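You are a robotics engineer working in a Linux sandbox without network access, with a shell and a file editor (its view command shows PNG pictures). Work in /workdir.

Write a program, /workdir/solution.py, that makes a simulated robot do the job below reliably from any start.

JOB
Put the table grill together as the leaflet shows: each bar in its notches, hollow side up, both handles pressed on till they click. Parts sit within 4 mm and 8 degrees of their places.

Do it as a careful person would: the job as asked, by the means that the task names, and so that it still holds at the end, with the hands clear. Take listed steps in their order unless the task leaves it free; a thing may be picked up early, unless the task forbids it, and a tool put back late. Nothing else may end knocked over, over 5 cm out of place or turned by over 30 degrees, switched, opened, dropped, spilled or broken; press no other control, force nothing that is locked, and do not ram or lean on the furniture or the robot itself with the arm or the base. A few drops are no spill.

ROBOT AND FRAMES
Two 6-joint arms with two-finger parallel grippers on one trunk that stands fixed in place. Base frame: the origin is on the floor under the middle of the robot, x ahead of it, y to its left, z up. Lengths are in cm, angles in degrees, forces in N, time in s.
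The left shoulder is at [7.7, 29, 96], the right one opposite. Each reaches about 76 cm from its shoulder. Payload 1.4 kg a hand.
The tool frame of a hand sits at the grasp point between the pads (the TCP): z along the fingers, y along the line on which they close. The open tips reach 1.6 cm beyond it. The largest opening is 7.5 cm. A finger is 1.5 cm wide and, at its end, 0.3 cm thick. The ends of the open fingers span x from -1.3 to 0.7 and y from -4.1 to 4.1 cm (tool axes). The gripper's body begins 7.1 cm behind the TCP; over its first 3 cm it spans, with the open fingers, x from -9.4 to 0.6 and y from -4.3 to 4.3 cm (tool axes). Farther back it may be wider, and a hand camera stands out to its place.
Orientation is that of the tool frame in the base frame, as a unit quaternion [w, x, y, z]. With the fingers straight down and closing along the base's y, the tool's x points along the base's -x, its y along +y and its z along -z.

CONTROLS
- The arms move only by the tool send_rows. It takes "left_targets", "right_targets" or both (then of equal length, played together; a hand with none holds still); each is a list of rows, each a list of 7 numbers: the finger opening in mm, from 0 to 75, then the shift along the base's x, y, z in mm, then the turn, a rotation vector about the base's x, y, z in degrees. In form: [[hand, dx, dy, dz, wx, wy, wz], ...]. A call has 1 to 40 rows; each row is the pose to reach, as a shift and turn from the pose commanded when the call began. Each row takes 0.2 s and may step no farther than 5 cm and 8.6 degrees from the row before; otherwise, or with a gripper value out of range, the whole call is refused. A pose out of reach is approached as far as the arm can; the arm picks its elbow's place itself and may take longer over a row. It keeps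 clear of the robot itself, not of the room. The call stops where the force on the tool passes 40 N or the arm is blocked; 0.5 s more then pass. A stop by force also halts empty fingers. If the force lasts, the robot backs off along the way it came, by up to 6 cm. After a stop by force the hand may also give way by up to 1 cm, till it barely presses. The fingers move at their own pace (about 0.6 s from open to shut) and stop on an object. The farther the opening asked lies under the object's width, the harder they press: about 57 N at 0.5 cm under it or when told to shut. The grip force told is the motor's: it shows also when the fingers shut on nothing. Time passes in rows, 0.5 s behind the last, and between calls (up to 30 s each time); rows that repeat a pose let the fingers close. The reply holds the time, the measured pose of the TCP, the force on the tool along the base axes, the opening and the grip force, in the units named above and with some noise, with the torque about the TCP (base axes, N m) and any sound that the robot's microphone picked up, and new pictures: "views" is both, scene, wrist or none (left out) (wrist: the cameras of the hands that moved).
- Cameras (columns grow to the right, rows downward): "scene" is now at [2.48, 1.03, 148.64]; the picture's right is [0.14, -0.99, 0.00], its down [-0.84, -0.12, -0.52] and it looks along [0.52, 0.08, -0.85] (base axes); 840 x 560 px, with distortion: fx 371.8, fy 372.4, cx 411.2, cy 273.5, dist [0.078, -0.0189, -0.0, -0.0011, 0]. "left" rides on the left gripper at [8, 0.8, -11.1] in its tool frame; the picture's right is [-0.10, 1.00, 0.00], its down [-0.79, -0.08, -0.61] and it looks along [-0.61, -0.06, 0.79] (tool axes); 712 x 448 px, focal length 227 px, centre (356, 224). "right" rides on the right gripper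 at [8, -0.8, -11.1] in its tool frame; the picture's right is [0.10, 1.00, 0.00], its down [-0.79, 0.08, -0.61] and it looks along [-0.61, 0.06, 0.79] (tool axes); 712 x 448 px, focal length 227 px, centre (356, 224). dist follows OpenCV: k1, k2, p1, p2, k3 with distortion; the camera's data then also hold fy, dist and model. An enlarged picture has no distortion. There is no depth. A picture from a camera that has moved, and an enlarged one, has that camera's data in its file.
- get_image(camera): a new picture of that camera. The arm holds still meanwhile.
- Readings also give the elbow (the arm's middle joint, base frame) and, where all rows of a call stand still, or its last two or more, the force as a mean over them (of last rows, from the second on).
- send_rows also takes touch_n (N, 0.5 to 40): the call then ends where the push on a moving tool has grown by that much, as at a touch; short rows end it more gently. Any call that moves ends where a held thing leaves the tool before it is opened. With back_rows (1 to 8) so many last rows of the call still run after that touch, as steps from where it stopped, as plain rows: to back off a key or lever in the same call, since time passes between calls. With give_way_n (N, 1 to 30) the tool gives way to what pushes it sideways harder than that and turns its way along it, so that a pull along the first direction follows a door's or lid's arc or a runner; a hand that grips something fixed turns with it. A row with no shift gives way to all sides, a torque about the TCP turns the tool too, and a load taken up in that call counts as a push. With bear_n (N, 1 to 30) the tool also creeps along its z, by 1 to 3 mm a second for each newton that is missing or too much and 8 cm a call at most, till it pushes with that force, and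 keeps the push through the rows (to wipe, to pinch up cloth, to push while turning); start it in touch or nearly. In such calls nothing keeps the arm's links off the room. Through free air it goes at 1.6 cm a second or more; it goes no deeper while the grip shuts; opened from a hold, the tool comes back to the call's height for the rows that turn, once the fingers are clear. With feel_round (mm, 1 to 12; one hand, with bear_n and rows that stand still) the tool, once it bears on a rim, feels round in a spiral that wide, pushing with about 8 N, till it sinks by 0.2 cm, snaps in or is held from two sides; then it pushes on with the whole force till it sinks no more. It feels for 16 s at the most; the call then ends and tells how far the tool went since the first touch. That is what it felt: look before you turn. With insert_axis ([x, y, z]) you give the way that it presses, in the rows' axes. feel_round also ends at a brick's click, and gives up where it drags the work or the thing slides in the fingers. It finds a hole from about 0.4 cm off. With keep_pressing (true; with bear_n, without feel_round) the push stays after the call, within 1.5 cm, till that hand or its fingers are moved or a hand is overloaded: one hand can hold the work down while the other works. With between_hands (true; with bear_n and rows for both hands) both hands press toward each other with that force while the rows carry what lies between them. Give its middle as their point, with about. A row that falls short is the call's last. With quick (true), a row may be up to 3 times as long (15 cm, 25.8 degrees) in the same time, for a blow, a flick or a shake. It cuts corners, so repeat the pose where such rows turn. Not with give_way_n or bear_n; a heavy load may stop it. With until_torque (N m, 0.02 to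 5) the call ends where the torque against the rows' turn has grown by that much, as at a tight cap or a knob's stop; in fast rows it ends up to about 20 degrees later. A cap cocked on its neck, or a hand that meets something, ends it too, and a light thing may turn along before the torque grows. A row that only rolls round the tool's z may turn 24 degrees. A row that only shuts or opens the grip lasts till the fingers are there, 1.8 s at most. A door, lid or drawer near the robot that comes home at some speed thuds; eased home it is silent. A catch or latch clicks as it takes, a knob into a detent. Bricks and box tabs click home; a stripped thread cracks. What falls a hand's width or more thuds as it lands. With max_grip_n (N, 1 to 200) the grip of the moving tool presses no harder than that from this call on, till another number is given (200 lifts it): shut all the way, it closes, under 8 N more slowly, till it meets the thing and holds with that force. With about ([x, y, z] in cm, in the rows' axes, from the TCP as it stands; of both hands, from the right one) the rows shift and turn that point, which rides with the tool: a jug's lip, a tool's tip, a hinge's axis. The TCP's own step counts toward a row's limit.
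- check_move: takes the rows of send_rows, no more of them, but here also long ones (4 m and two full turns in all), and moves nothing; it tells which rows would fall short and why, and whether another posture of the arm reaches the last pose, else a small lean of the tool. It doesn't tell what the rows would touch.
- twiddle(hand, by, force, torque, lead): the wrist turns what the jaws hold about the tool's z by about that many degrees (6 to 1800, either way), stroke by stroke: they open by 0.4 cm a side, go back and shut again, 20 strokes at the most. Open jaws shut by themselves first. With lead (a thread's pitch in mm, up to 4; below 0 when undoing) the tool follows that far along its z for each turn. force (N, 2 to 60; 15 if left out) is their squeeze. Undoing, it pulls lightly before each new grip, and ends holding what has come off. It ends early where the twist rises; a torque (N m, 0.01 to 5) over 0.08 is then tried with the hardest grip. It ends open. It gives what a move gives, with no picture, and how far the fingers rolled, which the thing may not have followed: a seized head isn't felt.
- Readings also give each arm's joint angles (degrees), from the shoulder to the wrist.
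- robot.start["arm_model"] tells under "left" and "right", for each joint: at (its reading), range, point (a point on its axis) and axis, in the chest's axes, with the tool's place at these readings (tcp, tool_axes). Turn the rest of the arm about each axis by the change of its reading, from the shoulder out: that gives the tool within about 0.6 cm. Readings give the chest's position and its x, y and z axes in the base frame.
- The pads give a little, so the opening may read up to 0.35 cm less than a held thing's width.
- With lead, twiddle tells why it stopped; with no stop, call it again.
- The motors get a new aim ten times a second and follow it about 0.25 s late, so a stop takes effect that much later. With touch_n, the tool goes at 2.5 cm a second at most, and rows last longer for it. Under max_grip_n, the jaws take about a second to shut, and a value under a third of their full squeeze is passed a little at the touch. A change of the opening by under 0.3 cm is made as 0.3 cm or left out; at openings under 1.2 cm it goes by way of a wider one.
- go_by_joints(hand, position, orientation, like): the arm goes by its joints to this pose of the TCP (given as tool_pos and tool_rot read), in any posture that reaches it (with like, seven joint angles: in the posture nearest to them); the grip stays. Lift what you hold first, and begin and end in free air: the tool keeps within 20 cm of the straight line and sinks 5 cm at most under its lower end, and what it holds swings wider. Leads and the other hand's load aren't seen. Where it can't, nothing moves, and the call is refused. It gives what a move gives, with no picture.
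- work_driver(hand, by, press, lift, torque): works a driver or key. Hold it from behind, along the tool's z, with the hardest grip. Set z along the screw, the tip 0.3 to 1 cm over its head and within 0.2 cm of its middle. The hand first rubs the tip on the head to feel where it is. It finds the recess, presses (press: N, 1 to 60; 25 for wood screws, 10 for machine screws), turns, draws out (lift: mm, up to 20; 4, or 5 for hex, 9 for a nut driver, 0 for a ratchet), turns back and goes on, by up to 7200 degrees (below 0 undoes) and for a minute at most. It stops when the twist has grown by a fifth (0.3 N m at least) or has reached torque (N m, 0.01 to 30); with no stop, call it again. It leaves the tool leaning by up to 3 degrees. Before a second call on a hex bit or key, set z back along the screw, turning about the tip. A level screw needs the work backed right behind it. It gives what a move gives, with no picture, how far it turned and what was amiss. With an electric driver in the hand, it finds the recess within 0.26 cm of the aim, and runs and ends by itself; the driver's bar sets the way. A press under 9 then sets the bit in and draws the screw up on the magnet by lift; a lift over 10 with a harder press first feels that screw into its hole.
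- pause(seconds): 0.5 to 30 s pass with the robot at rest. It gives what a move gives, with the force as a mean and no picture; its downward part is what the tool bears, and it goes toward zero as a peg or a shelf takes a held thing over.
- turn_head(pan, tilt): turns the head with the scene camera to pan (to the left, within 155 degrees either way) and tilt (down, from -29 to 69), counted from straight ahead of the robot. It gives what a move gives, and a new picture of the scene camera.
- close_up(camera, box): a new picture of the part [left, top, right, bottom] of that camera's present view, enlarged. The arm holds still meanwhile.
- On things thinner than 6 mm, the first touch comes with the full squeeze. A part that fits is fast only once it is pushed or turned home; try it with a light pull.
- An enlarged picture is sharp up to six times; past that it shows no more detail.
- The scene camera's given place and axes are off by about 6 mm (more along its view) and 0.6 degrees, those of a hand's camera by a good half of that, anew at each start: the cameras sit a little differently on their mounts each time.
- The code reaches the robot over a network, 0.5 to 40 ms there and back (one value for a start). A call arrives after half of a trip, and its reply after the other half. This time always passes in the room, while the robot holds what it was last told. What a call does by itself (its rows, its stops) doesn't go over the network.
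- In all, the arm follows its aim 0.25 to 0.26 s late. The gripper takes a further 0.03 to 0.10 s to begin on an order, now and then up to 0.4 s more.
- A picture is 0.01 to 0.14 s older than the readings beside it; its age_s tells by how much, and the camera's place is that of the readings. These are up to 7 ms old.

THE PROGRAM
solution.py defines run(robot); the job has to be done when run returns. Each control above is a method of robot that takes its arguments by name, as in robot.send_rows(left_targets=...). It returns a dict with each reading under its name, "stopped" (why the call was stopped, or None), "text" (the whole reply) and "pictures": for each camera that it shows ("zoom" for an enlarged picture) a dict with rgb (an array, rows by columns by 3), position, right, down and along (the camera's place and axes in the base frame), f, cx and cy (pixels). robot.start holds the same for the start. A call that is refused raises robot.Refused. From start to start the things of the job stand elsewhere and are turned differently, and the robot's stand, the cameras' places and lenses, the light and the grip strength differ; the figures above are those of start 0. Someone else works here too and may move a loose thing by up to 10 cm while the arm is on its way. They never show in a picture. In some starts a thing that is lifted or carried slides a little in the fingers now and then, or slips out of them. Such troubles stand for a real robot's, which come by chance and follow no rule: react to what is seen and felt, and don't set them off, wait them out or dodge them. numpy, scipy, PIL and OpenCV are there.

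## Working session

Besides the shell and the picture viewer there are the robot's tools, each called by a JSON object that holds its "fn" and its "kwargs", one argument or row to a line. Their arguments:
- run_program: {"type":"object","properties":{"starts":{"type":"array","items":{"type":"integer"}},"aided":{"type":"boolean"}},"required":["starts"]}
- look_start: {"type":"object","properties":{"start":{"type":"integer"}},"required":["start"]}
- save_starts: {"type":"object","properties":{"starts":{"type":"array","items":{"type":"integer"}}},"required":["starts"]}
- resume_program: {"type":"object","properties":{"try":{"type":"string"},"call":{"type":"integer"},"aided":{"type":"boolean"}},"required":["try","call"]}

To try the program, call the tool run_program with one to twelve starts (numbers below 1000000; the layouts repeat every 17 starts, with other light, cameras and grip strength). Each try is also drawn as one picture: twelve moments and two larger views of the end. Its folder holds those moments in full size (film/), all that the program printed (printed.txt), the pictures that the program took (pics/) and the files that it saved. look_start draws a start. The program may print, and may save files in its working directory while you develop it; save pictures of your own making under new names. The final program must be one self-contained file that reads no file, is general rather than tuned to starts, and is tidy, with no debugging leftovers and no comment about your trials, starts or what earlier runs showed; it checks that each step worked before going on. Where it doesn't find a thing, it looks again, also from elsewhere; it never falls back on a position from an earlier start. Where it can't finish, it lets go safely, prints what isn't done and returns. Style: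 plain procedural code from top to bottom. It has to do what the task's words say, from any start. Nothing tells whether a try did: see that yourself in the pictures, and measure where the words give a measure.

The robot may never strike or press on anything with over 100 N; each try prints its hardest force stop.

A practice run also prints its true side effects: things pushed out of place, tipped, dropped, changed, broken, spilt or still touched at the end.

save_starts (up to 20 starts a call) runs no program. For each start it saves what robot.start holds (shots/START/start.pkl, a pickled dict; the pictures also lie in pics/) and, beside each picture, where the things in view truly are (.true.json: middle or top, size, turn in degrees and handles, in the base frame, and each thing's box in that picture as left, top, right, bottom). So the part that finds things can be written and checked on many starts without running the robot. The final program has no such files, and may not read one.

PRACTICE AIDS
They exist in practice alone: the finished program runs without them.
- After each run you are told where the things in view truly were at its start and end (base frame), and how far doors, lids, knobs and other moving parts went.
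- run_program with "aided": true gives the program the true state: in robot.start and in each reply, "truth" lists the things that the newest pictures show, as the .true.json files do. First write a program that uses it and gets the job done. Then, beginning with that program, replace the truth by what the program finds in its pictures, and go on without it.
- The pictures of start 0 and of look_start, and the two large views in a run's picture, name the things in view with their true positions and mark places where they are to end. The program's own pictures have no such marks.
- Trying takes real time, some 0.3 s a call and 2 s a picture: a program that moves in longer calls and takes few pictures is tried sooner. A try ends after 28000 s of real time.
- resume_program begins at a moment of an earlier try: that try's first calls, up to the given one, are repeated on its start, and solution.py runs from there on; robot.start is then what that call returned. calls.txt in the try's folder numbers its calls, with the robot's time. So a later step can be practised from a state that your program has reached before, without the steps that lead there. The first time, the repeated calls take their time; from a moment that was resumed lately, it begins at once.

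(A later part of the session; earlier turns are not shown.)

```bash
cd /workdir && ls -la . dev runs | head -100
```

```text
.:
total 40
drwxr-xr-x  7 agent agent 4096 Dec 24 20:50 .
drwxr-xr-x 22 root  root  4096 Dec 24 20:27 ..
drwxr-xr-x  2 agent agent 4096 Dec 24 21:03 dev
drwxr-xr-x  2 agent agent 4096 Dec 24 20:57 pics
drwxr-xr-x 15 agent agent 4096 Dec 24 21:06 runs
drwxr-xr-x 19 agent agent 4096 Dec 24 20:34 shots
-rw-r--r--  1 agent agent 4767 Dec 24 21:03 solution.py
drwxr-xr-x  3 agent agent 4096 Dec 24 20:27 start0

dev:
total 96
drwxr-xr-x 2 agent agent 4096 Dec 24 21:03 .
drwxr-xr-x 7 agent agent 4096 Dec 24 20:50 ..
-rw-r--r-- 1 agent agent 2902 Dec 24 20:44 ba0.py
-rw-r--r-- 1 agent agent 4149 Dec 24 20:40 base0.py
-rw-r--r-- 1 agent agent  855 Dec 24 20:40 e1.py
-rw-r--r-- 1 agent agent 1804 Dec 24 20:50 e2.py
-rw-r--r-- 1 agent agent  618 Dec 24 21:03 e3.py
-rw-r--r-- 1 agent agent  533 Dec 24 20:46 f2.py
-rw-r--r-- 1 agent agent 1748 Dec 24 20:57 f3.py
-rw-r--r-- 1 agent agent  343 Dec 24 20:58 f4.py
-rw-r--r-- 1 agent agent 4997 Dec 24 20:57 fit1.py
-rw-r--r-- 1 agent agent  963 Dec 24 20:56 g1.py
-rw-r--r-- 1 agent agent 1654 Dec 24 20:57 g2.py
-rw-r--r-- 1 agent agent 3406 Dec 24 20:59 g3.py
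-rw-r--r-- 1 agent agent 1882 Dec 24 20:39 kin.py
-rw-r--r-- 1 agent agent 7070 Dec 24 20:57 pm.py
-rw-r--r-- 1 agent agent 6107 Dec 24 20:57 st.pkl
-rw-r--r-- 1 agent agent 6107 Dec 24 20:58 st0.pkl
-rw-r--r-- 1 agent agent  235 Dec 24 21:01 truth.py

runs:
total 60
drwxr-xr-x 15 agent agent 4096 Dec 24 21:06 .
drwxr-xr-x  7 agent agent 4096 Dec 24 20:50 ..
drwxr-xr-x  3 agent agent 4096 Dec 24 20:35 002_start1
drwxr-xr-x  4 agent agent 4096 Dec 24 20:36 003_start0
drwxr-xr-x  4 agent agent 4096 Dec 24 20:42 004_start0
drwxr-xr-x  4 agent agent 4096 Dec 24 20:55 005_start0
drwxr-xr-x  4 agent agent 4096 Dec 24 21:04 006_start0
drwxr-xr-x  4 agent agent 4096 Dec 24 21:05 006_start1
drwxr-xr-x  4 agent agent 4096 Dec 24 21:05 006_start2
drwxr-xr-x  4 agent agent 4096 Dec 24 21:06 006_start3
drwxr-xr-x  4 agent agent 4096 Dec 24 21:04 006_start4
drwxr-xr-x  4 agent agent 4096 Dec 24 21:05 006_start5
drwxr-xr-x  4 agent agent 4096 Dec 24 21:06 006_start6
drwxr-xr-x  4 agent agent 4096 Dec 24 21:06 006_start7
drwxr-xr-x  4 agent agent 4096 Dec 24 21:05 006_start8
```

```bash
cd /workdir && cat dev/base0.py dev/e3.py
```

```text
import numpy as np, pickle, time
from scipy.spatial.transform import Rotation as Rot
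SIDE={'left':1,'right':-1}
L1,L2,L3,L4,OFF,BEND=26.4,25.22,7.38,16.65,4.4,13.76
LO=np.array([-148,-88,2,-88,2,-118.]);HI=np.array([173,118,175,88,178,118.])
def rot(v): return Rot.from_rotvec(np.radians(v)).as_matrix()
def rotvec(R): return np.degrees(Rot.from_matrix(R).as_rotvec())
def ik(hand,p,R):
    side=SIDE[hand]
    w=p-L4*R[:,2]-OFF*R[:,0]-np.array([6,30*side,96])
    az=np.arctan2(w[1],w[0]); e=np.array([np.cos(az),np.sin(az),0]); n=np.array([-e[1],e[0],0])
    z=R[:,2]; pitch=np.arctan2(z@e,z[2])%(2*np.pi)
    r=w@e-2-L3*np.sin(pitch); h=w[2]-L3*np.cos(pitch)
    d=np.hypot(r,h); c=(d*d-L1*L1-L2*L2)/(2*L1*L2)
    el=np.arccos(np.clip(c,-1,1)); sh=np.arctan2(r,h)-np.arctan2(L2*np.sin(el),L1+L2*np.cos(el))
    q2=np.degrees(sh); q3=np.degrees(el)+BEND; q4=np.degrees(pitch)-q2-q3
    q5=np.degrees(np.arcsin(z@n))
    a5=np.cos(pitch)*e-np.sin(pitch)*np.array([0,0,1.])
    q6=np.degrees(np.arctan2(np.cross(a5,R[:,0])@z,a5@R[:,0]))
    return np.array([-side*np.degrees(az),q2,q3,q4,90+side*q5,-side*q6]),L1+L2-d
def fk(hand,q):
    side=SIDE[hand]; az=np.radians(-side*q[0]); e=np.array([np.cos(az),np.sin(az),0]); n=np.array([-e[1],e[0],0]); up=np.array([0,0,1.])
    d=lambda a: np.sin(np.radians(a))*e+np.cos(np.radians(a))*up
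    pitch=q[1]+q[2]+q[3]
    w=np.array([6,30*side,96])+2*e+L1*d(q[1])+L2*d(q[1]+q[2]-BEND)+L3*d(pitch)
    q5=np.radians(side*(q[4]-90)); z=np.cos(q5)*d(pitch)+np.sin(q5)*n
    x=rot(z*-side*q[5])@d(pitch+90)
    return w+L4*z+OFF*x,np.column_stack([x,np.cross(z,x),z])
DOWN=np.diag([-1.,1,-1])
def tool(yaw=0,tilt=0,roll=0): return rot([0,0,yaw])@rot([0,-tilt,0])@DOWN@rot([0,0,roll])
def ok(hand,p,R):
    q,s=ik(hand,np.array(p,float),R); return s>0.2 and (q>LO+1).all() and (q<HI-1).all()
def reading(r,hand):
    w,x,y,z=r[hand+'_tool_rot']; return np.array(r[hand+'_tool_pos'],float),Rot.from_quat([x,y,z,w]).as_matrix()
S={}; LOG=[]
def init(robot):
    S['robot']=robot; S['cmd']={h:reading(robot.start,h) for h in SIDE}; S['open']={h:75 for h in SIDE}; S['last']=robot.start
def go(views='none',joint=True,hold=2,**t):
    kw={k:t.pop(k) for k in list(t) if k not in SIDE}
    paths={}
    for n in range(2,200):
        good=True
        for h,tg in t.items():
            p1,R1=np.array(tg[0],float),tg[1]; p0,R0=S['cmd'][h]
            if joint:
                q0,q1=ik(h,p0,R0)[0],ik(h,p1,R1)[0]
                P=[fk(h,q0+(q1-q0)*i/n) for i in range(n+1)]
            else: P=[(p0+(p1-p0)*i/n,rot(rotvec(R1@R0.T)*i/n)@R0) for i in range(n+1)]
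            paths[h]=P[1:]+[P[-1]]*hold
            good&=all(np.linalg.norm(a[0]-b[0])<3.5 and np.linalg.norm(rotvec(a[1]@b[1].T))<7 for a,b in zip(P,P[1:]))
        if good: break
    for h,tg in t.items():
        if len(tg)>2: S['open'][h]=tg[2]
    for i in range(0,n+hold,20):
        a={}
        for h in t:
            p0,R0=S['cmd'][h]; seg=paths[h][i:i+20]
            a[h+'_targets']=[[float(S['open'][h]),*map(float,(p-p0)*10),*map(float,rotvec(R@R0.T))] for p,R in seg]; S['cmd'][h]=seg[-1]
        r=S['robot'].send_rows(views=views if i+20>=n+hold else 'none',**a,**kw); S['last']=r
        if r['stopped']: print('STOP',r['text']); break
    LOG.append(dict(r=r,cmd=dict(S['cmd'])))
    for h in t:
        p,R=reading(r,h); print(h,np.round(S['cmd'][h][0],1),'err',np.round(p-S['cmd'][h][0],2),np.round(rotvec(R@S['cmd'][h][1].T),1),'F',r[h+'_ft_force'],r[h+'_opening'],r[h+'_grasp_force'])
    return r
def zoom(cam,box):
    r=S['robot'].close_up(camera=cam,box=[int(b) for b in box]); LOG.append(dict(r=r,cam=cam,box=box)); return r
def proj(c,P):
    d=np.atleast_2d(P)-c['position']; z=d@c['along']; return np.column_stack([c['cx']+c['f']*(d@c['right'])/z,c['cy']+c['f']*(d@c['down'])/z])
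def zoom_at(cam,c,P,half):
    u,v=proj(c,np.array(P,float))[0]; H,W=c['rgb'].shape[:2]; hv=half*H/W
    u=np.clip(u,half,W-half); v=np.clip(v,hv,H-hv)
    return zoom(cam,[u-half,v-hv,u+half,v+hv])
def save():
    for e in LOG:
        for p in e['r'].get('pictures',{}).values(): p.pop('rgb',None)
    pickle.dump(LOG,open('log.pkl','wb'))
def run(robot):
    t0=time.time()
    for h in SIDE:
        p,R=fk(h,[-65,10,85,70,90,0]); x,y,z,w=Rot.from_matrix(R).as_quat()
        r=robot.go_by_joints(hand=h,position=p.tolist(),orientation=[w,x,y,z])
    t1=time.time()
    c=robot.turn_head(pan=0,tilt=55)['pictures']['scene']
    t2=time.time()
    for y0,y1 in((0,66),(-60,8)):
        uv=proj(c,np.array([[x,y,74] for x in(24,95) for y in(y0,y1)],float))
        b=np.r_[np.maximum(uv.min(0),0),np.minimum(uv.max(0),[840,560])]
        robot.close_up(camera='scene',box=[int(v) for v in b])
    print(round(t1-t0,1),round(t2-t1,1),round(time.time()-t2,1))
```

```bash
cd /workdir && cat dev/pm.py dev/fit1.py dev/g3.py dev/truth.py
```

```text
"""parametric models + joint edge fit (development only)"""
import numpy as np, json, cv2
from scipy.spatial import ConvexHull
exec(open('base0.py').read())
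def load(f):
    c=json.load(open(f+'.json')); c={k:np.array(v) if isinstance(v,list) else v for k,v in c.items()}
    c['rgb']=cv2.imread(f+'.png')[:,:,::-1].copy(); return c
def pose(p=(0,0,0),R=np.eye(3)):
    T=np.eye(4); T[:3,:3]=R; T[:3,3]=p; return T
def ap(T,P): return P@T[:3,:3].T+T[:3,3]
def box(x0,x1,y0,y1,z0,z1): return np.array([[x,y,z] for x in(x0,x1) for y in(y0,y1) for z in(z0,z1)],float)
def rod(x,y,prof,n=24):
    a=np.arange(n)*2*np.pi/n; return np.array([[x+r*np.cos(t),y+r*np.sin(t),z] for r,z in prof for t in a])
def ring(x,y,r0,r1,z0,z1,n=24,a0=0,a1=2*np.pi):
    a=np.linspace(a0,a1,n+1); return [np.array([[x+r*np.cos(t),y+r*np.sin(t),z] for r in(r0,r1) for z in(z0,z1) for t in a[i:i+2]]) for i in range(n)]
def extr(x0,x1,yz): return np.array([[x,y,z] for x in(x0,x1) for y,z in yz],float)
def tray(a,b,h,t,r,fl):
    s=[box(-a+r,a-r,-b,b,0,fl),box(-a,a,-b+r,b-r,0,fl)]
    for k in(1,-1): s+=[box(k*(a-t),k*a,-b+r,b-r,0,h),box(-a+r,a-r,k*(b-t),k*b,0,h)]
    for i,(kx,ky) in enumerate([(1,1),(-1,1),(-1,-1),(1,-1)]): s+=ring(kx*(a-r),ky*(b-r),r-t,r,0,h,4,i*np.pi/2,(i+1)*np.pi/2)
    return s
def grill(g):
    U,V=g.U,g.V; t=g.t; H=10.5
    s=[box(-U,U,-V,V,g.z0,g.zfl),box(-(20.7-U),-U,-g.cv,g.cv,g.zc0,g.zc),box(-U-.05,-U+.1,g.l0,g.l1,g.lz0,g.lz1)]+ring(-g.ru,0,g.r0,g.r1,g.zc,g.rz)
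    for k in(1,-1):
        s+=[box(-U,U,k*(V-t),k*V,g.z0,H),box(k*(U-t),k*U,-V,V,g.z0,g.nz),box(-U+t,U-t,k*g.lv,k*(V-t),g.zfl,g.lz),box(k*g.gu0,k*g.gu1,-g.gv,g.gv,g.zfl,g.gz),
            box(-g.pu,g.pu,k*V,k*16,g.zp0,g.zp),rod(0,k*g.pv,[(g.pr,g.zp),(g.pr,g.zpin-.2),(g.pr-.15,g.zpin)],16),
            box(-g.bu,-U,k*g.bv0,k*g.bv1,g.bz0,g.bz),box(-g.bu,-g.bu0,k*g.bv0,k*g.bv1,g.bz0,g.bz1),box(-g.bu,-U,k*g.bv2,k*g.bv1,g.bz0,g.bz2)]
        c=(np.arange(7)-3.5)*g.pitch
        for y in c[1:-1]: s.append(extr(k*(U-t),k*U,[(y+g.pitch,g.nz),(y+g.pitch-g.nw,H),(y+g.nw,H),(y,g.nz)]))
        for j in(1,-1):
            y=2.5*g.pitch; s.append(extr(k*(U-t),k*U,[(j*y,g.nz),(j*(y+g.nw),H),(j*V,H),(j*V,g.nz)]))
            s+=[rod(j*g.legu,k*g.legv,[(g.fr,0),(g.fr,g.fz)],16),box(j*g.legu-g.lr,j*g.legu+g.lr,k*g.legv-g.lr,k*g.legv+g.lr,g.fz,g.z0)]
    return s
GR=dict(U=7.9,V=11.2,t=.4,z0=3.6,zfl=4.0,cv=2.55,zc0=2.7,zc=3.0,l0=3.4,l1=9.05,lz0=4.5,lz1=5.9,ru=10.3,r0=2.15,r1=2.4,rz=3.6,nz=9.6,nw=1.0,lv=9.0,lz=6.6,gu0=6,gu1=6.8,gv=4.7,gz=4.8,pu=1.65,zp0=7.0,zp=7.3,pv=14.35,pr=.4,zpin=9.3,
 bu=11.2,bu0=10.8,bv0=9.1,bv1=11.2,bv2=10.8,bz0=6.6,bz=7,bz1=7.8,bz2=7.8,pitch=3.6,legu=6.5,legv=9.6,fr=.75,fz=.4,lr=.5)
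def pan(g): return tray(5.75,8.7,g.h,g.t,g.r,g.fl)+[box(-g.tu,g.tu,-g.tv,g.tv,g.fl,g.tz)]
PAN=dict(h=2,t=.12,r=.8,fl=.2,tu=.3,tv=2.2,tz=2.2)
def grate(g):
    s=[box(k*g.fu,k*7.1,-10.4,10.4,0,g.h) for k in(1,-1)]+[box(-g.fu,g.fu,i*g.pitch-g.w,i*g.pitch+g.w,0,g.h) for i in range(-5,6)]
    return s+[box(-g.tu,g.tu,-g.tv,g.tv,g.h,2.3)]
GRATE=dict(fu=6.1,h=.4,pitch=2.,w=.4,tu=.4,tv=2.2)
def gutter(g): return tray(1.2,10.5,1.6,g.t,g.r,g.fl)
GUT=dict(t=.1,r=.35,fl=.15)
def bar(g):
    s=[]
    for k in(1,-1):
        s+=[extr(-9.5,9.5,[(k*g.wi,g.H),(k*g.w,g.H),(k*g.w,g.zs),(k*g.wi,g.zsi)]),extr(-9.5,9.5,[(k*g.w,g.zs),(k*g.wi,g.zsi),(0,g.zvi),(0,g.zv)]),
            extr(k*g.f0,k*g.f1,[(-g.fw,0),(g.fw,0),(g.fw,g.zs),(-g.fw,g.zs)][:2]+[(g.fw,g.zv),(-g.fw,g.zv)])]
        for j in(1,-1): s.append(extr(k*g.f0,k*g.f1,[(0,g.zv),(j*g.fw,g.zv),(j*g.fw,g.zv+(g.zs-g.zv)*g.fw/g.w)]))
    return s
BAR=dict(H=2.1,w=1.,wi=.75,zs=1.4,zsi=1.5,zv=.4,zvi=.75,f0=6.8,f1=7.1,fw=.9)
def cup(g): return ring(0,0,g.r0,g.r1,0,3.5)+[rod(0,0,[(g.r1,0),(g.r1,g.fl)])]
CUP=dict(r0=1.82,r1=1.97,fl=.2)
def handle(g): return [rod(0,0,[(g.r0,0),(g.r0,g.z1)]),rod(0,0,[(g.r0,g.z1),(g.r1,g.z2),(g.r2,g.z3),(.01,4.6)])]
HAN=dict(r0=1.4,z1=2.0,r1=1.5,z2=3.5,z3=4.3,r2=1.2)
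KIND=dict(grill=(grill,GR),pan=(pan,PAN),grate=(grate,GRATE),gutter=(gutter,GUT),bar=(bar,BAR),cup=(cup,CUP),handle=(handle,HAN))
def verts(kind,p): return KIND[kind][0](type('o',(),p))
def build(sol,step=.5):
    planes=[];starts=[];E=[];off=0
    for V in sol:
        h=ConvexHull(V); eq=h.equations; starts.append(len(planes))
        planes+=list(eq[np.unique(np.round(eq,4),axis=0,return_index=True)[1]])
        for f,(tri,nb) in enumerate(zip(h.simplices,h.neighbors)):
            for k,o in enumerate(nb):
                if o>f and eq[f,:3]@eq[o,:3]<.9999:
                    i,j=np.delete(tri,k); n=max(1,round(np.linalg.norm(V[i]-V[j])/step))
                    E+=[(off+i,off+j,(m+.5)/n,*eq[f,:3],*eq[o,:3]) for m in range(n)]
        off+=len(V)
    E=np.array(E);V=np.vstack(sol);planes=np.array(planes);I=E[:,0].astype(int);J=E[:,1].astype(int);t=E[:,2:3]
    P=V[I]*(1-t)+V[J]*t;D=V[J]-V[I];D/=np.linalg.norm(D,axis=1)[:,None];n1=E[:,3:6];n2=E[:,6:9]
    b=np.cross(D,n1);ins=0
    for a in (np.arange(24)+.5)*np.pi/12:
        ins=ins+(np.maximum.reduceat((P+.03*(np.cos(a)*n1+np.sin(a)*b))@planes[:,:3].T+planes[:,3],starts,1)<1e-6).any(1)
    soft=(n1*n2).sum(1)>.9
    keep=np.where(soft,ins<=12,(np.abs(ins-12)>1)&(ins<24))
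    _,u=np.unique(np.round(P,2),axis=0,return_index=True);m=np.zeros(len(P),bool);m[u]=True;keep&=m
    return dict(planes=planes,starts=np.array(starts),I=I[keep],J=J[keep],t=t[keep],P=P[keep],D=D[keep],n1=n1[keep],n2=n2[keep],soft=soft[keep])
def hidden(m,eye,P,eps=.03):
    N=m['planes'][:,:3];a=N@eye+m['planes'][:,3]+eps;b=(P-eye)@N.T
    with np.errstate(all='ignore'): s=-a/b
    lo=np.maximum.reduceat(np.where(b<0,s,-np.inf),m['starts'],1);hi=np.minimum.reduceat(np.where(b>0,s,np.inf),m['starts'],1)
    return (np.maximum(lo,0)<np.minimum(hi,1)).any(1)
def visible(m,eye):
    v=eye-m['P'];sil=((v*m['n1']).sum(1)>0)!=((v*m['n2']).sum(1)>0)
    return (sil|~m['soft'])&~hidden(m,eye,m['P'])
def camT(c): return pose(c['position'],np.column_stack([c['right'],c['down'],c['along']]))
def pr(c,Q): return np.column_stack([c['cx']-.5+c['f']*Q[:,0]/Q[:,2],c['cy']-.5+c['f']*Q[:,1]/Q[:,2]])
def prep(c): c['img']=cv2.GaussianBlur(np.log(c['rgb'].astype(np.float32)+20),(0,0),.8); c['noise']=3*np.median(np.linalg.norm(c['img'][:,1:]-c['img'][:,:-1],axis=2))
def peaks(c,uv,n,R):
    s=np.arange(-R-1,R+1.01,.5);t=np.column_stack([-n[:,1],n[:,0]]);pf=0
    for k in(-2,0,2):
        q=(uv[:,None]+s[None,:,None]*n[:,None]+k*t[:,None]).astype(np.float32);pf=pf+cv2.remap(c['img'],q[...,0],q[...,1],cv2.INTER_CUBIC,borderMode=cv2.BORDER_REPLICATE)/3
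    g=np.linalg.norm(pf[:,2:]-pf[:,:-2],axis=2);a,b,d=g[:,:-2],g[:,1:-1],g[:,2:]
    pk=(b>a)&(b>=d)&(b>c['noise']);off=s[2:-2]+.25*(a-d)/np.minimum(a-2*b+d,-1e-9)
    return np.where(pk,off,0),np.where(pk,b*b/(b*b+.1**2),0)
def draw(c,items,sc=2,gam=.6):
    im=cv2.resize((255*(c['rgb'][:,:,::-1]/255.)**gam).astype(np.uint8),None,fx=sc,fy=sc,interpolation=cv2.INTER_CUBIC)
    for uv,col in items:
        for u,v in uv: cv2.circle(im,(int(round(((u+.5)*sc-.5)*8)),int(round(((v+.5)*sc-.5)*8))),8,col,-1,cv2.LINE_AA,3)
    return im
exec(open('pm.py').read())
import sys,os
def lying(x,y,yaw): return pose([x,y,75.45],rot([0,0,yaw])@rot([0,88,0]))@pose([0,0,-2.3])
B=[('grill',pose([58.25,4.54,74],rot([0,0,1]))),('pan',pose([64.8,32.4,74],rot([0,0,-4]))),('grate',pose([67.1,-30.3,74],rot([0,0,59]))),('cup',pose([39.5,-35.7,74])),('gutter',pose([33,4.3,74],rot([0,0,2])))]
B+=[('bar',pose([x,y,74],rot([0,0,a+90]))) for x,y,a in[(41.5,24.5,-90),(41.2,30,-95),(42.1,41.7,-127),(41.1,-15,-89),(41.3,-22.3,-78),(41.1,-2.6,-9)]]
B+=[('handle',lying(32.5,18.7,93)),('handle',lying(39.5,12.1,197))]
F=['../runs/003_start0/pics/%03d_zoom'%i for i in(7,8,9,10,11)]+['../runs/004_start0/pics/%s'%i for i in('010_zoom','020_zoom','006_zoom','008_zoom','018_zoom','022_zoom','012_zoom','014_zoom','004_zoom')]
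C=[load(f) for f in F]
corr=[[.28,-.68,.18,.25,.4,.45]]*5+[[.01,.61,-.21,1.86,1.76,-.56],[.09,-.82,-.02,-1.14,-2.23,3.21],[-.54,-.48,-.1,2.15,1.2,.9]]+[[0]*6]*6
grp=[0]*5+list(range(1,10))
CT={}
for c,g,v in zip(C,grp,corr):
    prep(c);T=camT(c);U,_,W=np.linalg.svd(T[:3,:3]);CT[g]=pose(T[:3,3]+v[:3],rot(v[3:])@U@W)
PAR={k:dict(v[1]) for k,v in KIND.items()}
if os.path.exists('st.pkl'):
    B,CT,P2=pickle.load(open('st.pkl','rb'))
    for k in P2: PAR[k].update({a:b for a,b in P2[k].items() if a in PAR[k]})
def models(): return {k:build(verts(k,PAR[k])) for k in PAR}
def samples(ci,M):
    c=C[ci];T=CT[grp[ci]];out=[];H,W=c['rgb'].shape[:2]
    for bi,(k,Tb) in enumerate(B):
        m=M[k];X=np.linalg.inv(T)@Tb;Q=ap(X,m['P']);uv=pr(c,Q);ok=(Q[:,2]>2)&(uv[:,0]>3)&(uv[:,0]<W-3)&(uv[:,1]>3)&(uv[:,1]<H-3)
        if not ok.any():continue
        ok&=visible(m,np.linalg.inv(X)[:3,3])
        if bi: Y=np.linalg.inv(B[0][1]);ok&=~hidden(M['grill'],ap(Y,T[:3,3]),ap(Y@Tb,m['P']))
        d=pr(c,ap(X,m['P']+.01*m['D']))-uv;n=np.column_stack([d[:,1],-d[:,0]]);n/=np.linalg.norm(n,axis=1)[:,None]
        if ok.any(): out.append((bi,np.where(ok)[0],uv[ok],n[ok],Q[ok]))
    return out
def coarse(ci,M,R=40):
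    c=C[ci];best=None
    gx=cv2.Sobel(c['img'].mean(2),-1,1,0)/8;gy=cv2.Sobel(c['img'].mean(2),-1,0,1)/8;T0=CT[grp[ci]]
    for roll in range(-4,5):
        CT[grp[ci]]=T0@pose(R=rot([0,0,roll]));s=samples(ci,M);Q=np.vstack([x[4] for x in s]);n=np.vstack([x[3] for x in s])
        for a in np.arange(-5,5,.3):
            for b in np.arange(-5,5,.3):
                uv=np.round(pr(c,Q@rot([a,b,0]))).astype(int);ok=(uv>=0).all(1)&(uv<gx.shape[::-1]).all(1);u,v=uv[ok].T
                g=np.abs(gx[v,u]*n[ok,0]+gy[v,u]*n[ok,1]);sc=(g/(g+.03)).sum()
                if best is None or sc>best[0]:best=(sc,CT[grp[ci]]@pose(R=rot([a,b,0])))
    CT[grp[ci]]=best[1]
def step(M,sig,free):
    keys=[(k,a) for k in PAR for a in PAR[k] if k in free];nb=len(B);nc=len(CT);N=6*nb+6*nc+len(keys);A=np.zeros((N,N));b=np.zeros(N)
    dP={};P={}
    for k in PAR:
        m=M[k];f=lambda p:(lambda V:V[m['I']]*(1-m['t'])+V[m['J']]*m['t'])(np.vstack(verts(k,p)))
        for a in PAR[k]:
            if k in free: dP[k,a]=(f({**PAR[k],a:PAR[k][a]+.001})-m['P'])/.001
    st=[]
    for ci,c in enumerate(C):
        tot=0;cnt=0
        for bi,idx,uv,n,Q in samples(ci,M):
            k,Tb=B[bi];off,w=peaks(c,uv,n,int(3*sig+1));w=w*np.exp(-off**2/2/sig**2);W=w.sum(1);r=(w*off).sum(1)/(W+1e-9);W=W/(W+.15);tot+=W.sum();cnt+=len(W)
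            G=c['f']/Q[:,2:]*np.column_stack([n,-(n*Q[:,:2]).sum(1)/Q[:,2]]);J=np.zeros((len(r),N));g=grp[ci]
            J[:,6*nb+6*g:6*nb+6*g+6]=-np.hstack([G,np.cross(Q,G)*np.pi/180])
            Gb=G@(np.linalg.inv(CT[g])@Tb)[:3,:3]
            Gw=G@CT[g][:3,:3].T;J[:,6*bi:6*bi+6]=np.hstack([Gw,np.cross(M[k]['P'][idx]@Tb[:3,:3].T,Gw)*np.pi/180])
            for j,(kk,a) in enumerate(keys):
                if kk==k:J[:,6*nb+6*nc+j]=(Gb*dP[k,a][idx]).sum(1)
            A+=J.T@(J*W[:,None]);b+=J.T@(W*r)
        st.append(round(float(tot/cnt),2))
    pri=np.r_[[1e9]*6,np.concatenate([[1,1,1e9,1e9,1e9,1] if k!='handle' else [1,1,100,3,3,1] for k,_ in B[1:]]),np.ones(6*nc),np.ones(len(keys))*2000]
    x=np.linalg.solve(A+np.diag(pri),b)
    for i,(k,T) in enumerate(B): B[i]=(k,pose(T[:3,3]+x[6*i:6*i+3],rot(x[6*i+3:6*i+6])@T[:3,:3]))
    for g in CT: v=x[6*nb+6*g:][:6];CT[g]=CT[g]@pose(v[:3],rot(v[3:]))
    for (k,a),d in zip(keys,x[6*nb+6*nc:]):PAR[k][a]+=d
    return st
def show(cis,name,sc=2,cols=1):
    M=models();ims=[draw(C[i],[(s[2],(0,0,255)) for s in samples(i,M)],sc) for i in cis]
    H=max(i.shape[0] for i in ims);W=max(i.shape[1] for i in ims);ims=[cv2.copyMakeBorder(i,0,H-i.shape[0],0,W-i.shape[1],0) for i in ims]
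    cv2.imwrite(f'../pics/{name}.png',np.vstack([np.hstack(ims[i:i+cols]) for i in range(0,len(ims),cols)]))
def keep(): pickle.dump((B,CT,PAR),open('st.pkl','wb'))
def report():
    for k in PAR: print(k,{a:round(float(b),2) for a,b in PAR[k].items()})
if __name__=='__main__':
    M=models();print({k:len(m['P']) for k,m in M.items()})
    for ci in range(8,14):coarse(ci,M)
    for s in(6,5,4,4,3,3,2,2): print(step(M,s,[]))
    keep();show([0],'o1')
exec(open('pm.py').read())
def finger(g):
    tip=[(g.xf,0,g.z0),(g.xb0,0,g.z1),(g.xf,g.t0,g.z0),(g.xb0,g.t0,g.z1),(g.xb1,0,g.z2),(g.xb1,g.t0,g.z2)]
    mid=[(g.xf,0,-1.7),(g.xf,g.t1,-1.7),(g.xb2,0,-1.7),(g.xb2,g.t1,-1.7)]
    low=[(g.xf,0,-5.4),(g.xf,g.t2,-5.4),(g.xb3,0,-5.4),(g.xb3,g.t2,-5.4)]
    return [np.array(tip+mid)+[0,g.y0,0],np.array(mid+low)+[0,g.y0,0]]
FP=dict(y0=.08,xf=.5,z0=1.4,xb0=-.55,z1=1.55,t0=.2,xb1=-1.15,z2=.6,t1=.8,xb2=-2.75,t2=2.25,xb3=-5.6)
def both(p,o): return [V*[1,s,1]+[0,s*o/2,0] for s in(1,-1) for V in finger(type('o',(),p))]
V=[]
for s in range(17):
    d=pickle.load(open(f'../shots/{s}/start.pkl','rb'))
    for h in SIDE: V.append((d['pictures'][h],h,d[h+'_opening'],(s,h)))
D='../runs/005_start0/pics/'
V+=[(load(D+f),h,o,(0,h)) for f,h,o in(('009_zoom','left',7.5),('012_zoom','left',2.02),('016_zoom','right',7.5),('018_zoom','right',1.95))]
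V+=[(load('../runs/004_start0/pics/'+f+'_zoom'),h,7.5,(0,h)) for f,h in(('012','left'),('014','left'),('020','right'),('026','right'))]
NOM={}
for h in SIDE:
    Ts=[np.linalg.inv(pose(*reading(d,h)))@camT(d['pictures'][h]) for d in[pickle.load(open(f'../shots/{s}/start.pkl','rb')) for s in range(17)]];T=np.mean(Ts,0);U,_,W=np.linalg.svd(T[:3,:3]);NOM[h]=pose(T[:3,3],U@W);print(h,np.round(NOM[h][:3],3).tolist())
K=sorted({v[3] for v in V});X={k:np.zeros(6) for k in K}
for v in V:prep(v[0])
keys=list(FP)
for it,sig in enumerate((5,4,3,3,2,2,2,2,2,2,1.5,1.5,1.5,1.5,1.2,1.2,1,1,1,1,1,1,1,1,1,1)):
    N=6*len(K)+len(keys);A=np.zeros((N,N));b=np.zeros(N);out=[];cache={}
    for c,h,o,k in V:
        o=round(o,1)
        if o not in cache:
            m=build(both(FP,o),.2);f=lambda p:(lambda V:V[m['I']]*(1-m['t'])+V[m['J']]*m['t'])(np.vstack(both(p,o)));cache[o]=m,[(f({**FP,a:FP[a]+.001})-m['P'])/.001 for a in keys]
        m,dP=cache[o];T=NOM[h]@pose(X[k][:3],rot(X[k][3:]));Y=np.linalg.inv(T);v=T[:3,3]-m['P']
        ok=visible(m,T[:3,3])&(m['P'][:,2]>-4.5)&(((v*m['n1']).sum(1)>0)!=((v*m['n2']).sum(1)>0))
        Q=ap(Y,m['P'][ok]);uv=pr(c,Q);d=pr(c,ap(Y,m['P'][ok]+.01*m['D'][ok]))-uv;n=np.column_stack([d[:,1],-d[:,0]]);n/=np.linalg.norm(n,axis=1)[:,None]
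        sg=sig*(2 if c['f']>300 and it<14 else 1);off,w=peaks(c,uv,n,int(3*sg+1));w=w*np.exp(-off**2/2/sg**2);W=w.sum(1);r=(w*off).sum(1)/(W+1e-9);W=W/(W+.15)*(4 if c['f']>300 else 1)
        G=c['f']/Q[:,2:]*np.column_stack([n,-(n*Q[:,:2]).sum(1)/Q[:,2]]);J=np.zeros((len(r),N));i=6*K.index(k);J[:,i:i+6]=-np.hstack([G,np.cross(Q,G)*np.pi/180])
        if it>3: J[:,6*len(K):]=np.column_stack([(G@Y[:3,:3]*x[ok]).sum(1) for x in dP])
        A+=J.T@(J*W[:,None]);b+=J.T@(W*r);out.append(draw(c,[(uv,(0,0,255))],2))
    pri=np.r_[np.tile([1/.09]*3+[1/.1]*3,len(K))*2,np.ones(len(keys))*10];x0=np.r_[np.concatenate([X[k] for k in K]),np.zeros(len(keys))]
    Mn=np.zeros((6,N));Mn[:,:6*len(K)]=np.tile(np.eye(6),len(K))/len(K);Mn=Mn.T@Mn*(1e5 if it>3 else 0)
    x=np.linalg.solve(A+np.diag(pri)+Mn,b-pri*x0-Mn@x0)
    for i,k in enumerate(K):X[k]+=x[6*i:6*i+6]
    for a,dd in zip(keys,x[6*len(K):]):FP[a]+=dd
print({a:round(float(v),2) for a,v in FP.items()});Z=np.array(list(X.values()));print(np.round(Z.mean(0),2),np.round(Z.std(0),2),np.round(np.abs(Z).max(0),2),np.round(X[0,'left'],2),np.round(X[0,'right'],2))
cv2.imwrite('../pics/o1.png',np.hstack([out[35][120:600,500:1000],out[-2][560:896,360:1060][np.linspace(0,335,480).astype(int)]]))
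import json
def truth(s):
    seen={}
    for c in ('scene','left','right'):
        for t in json.load(open(f'/workdir/shots/{s}/pics/000_{c}.true.json'))['things']: seen[t['name'],tuple(t['centre'])]=t
    return list(seen.values())
```

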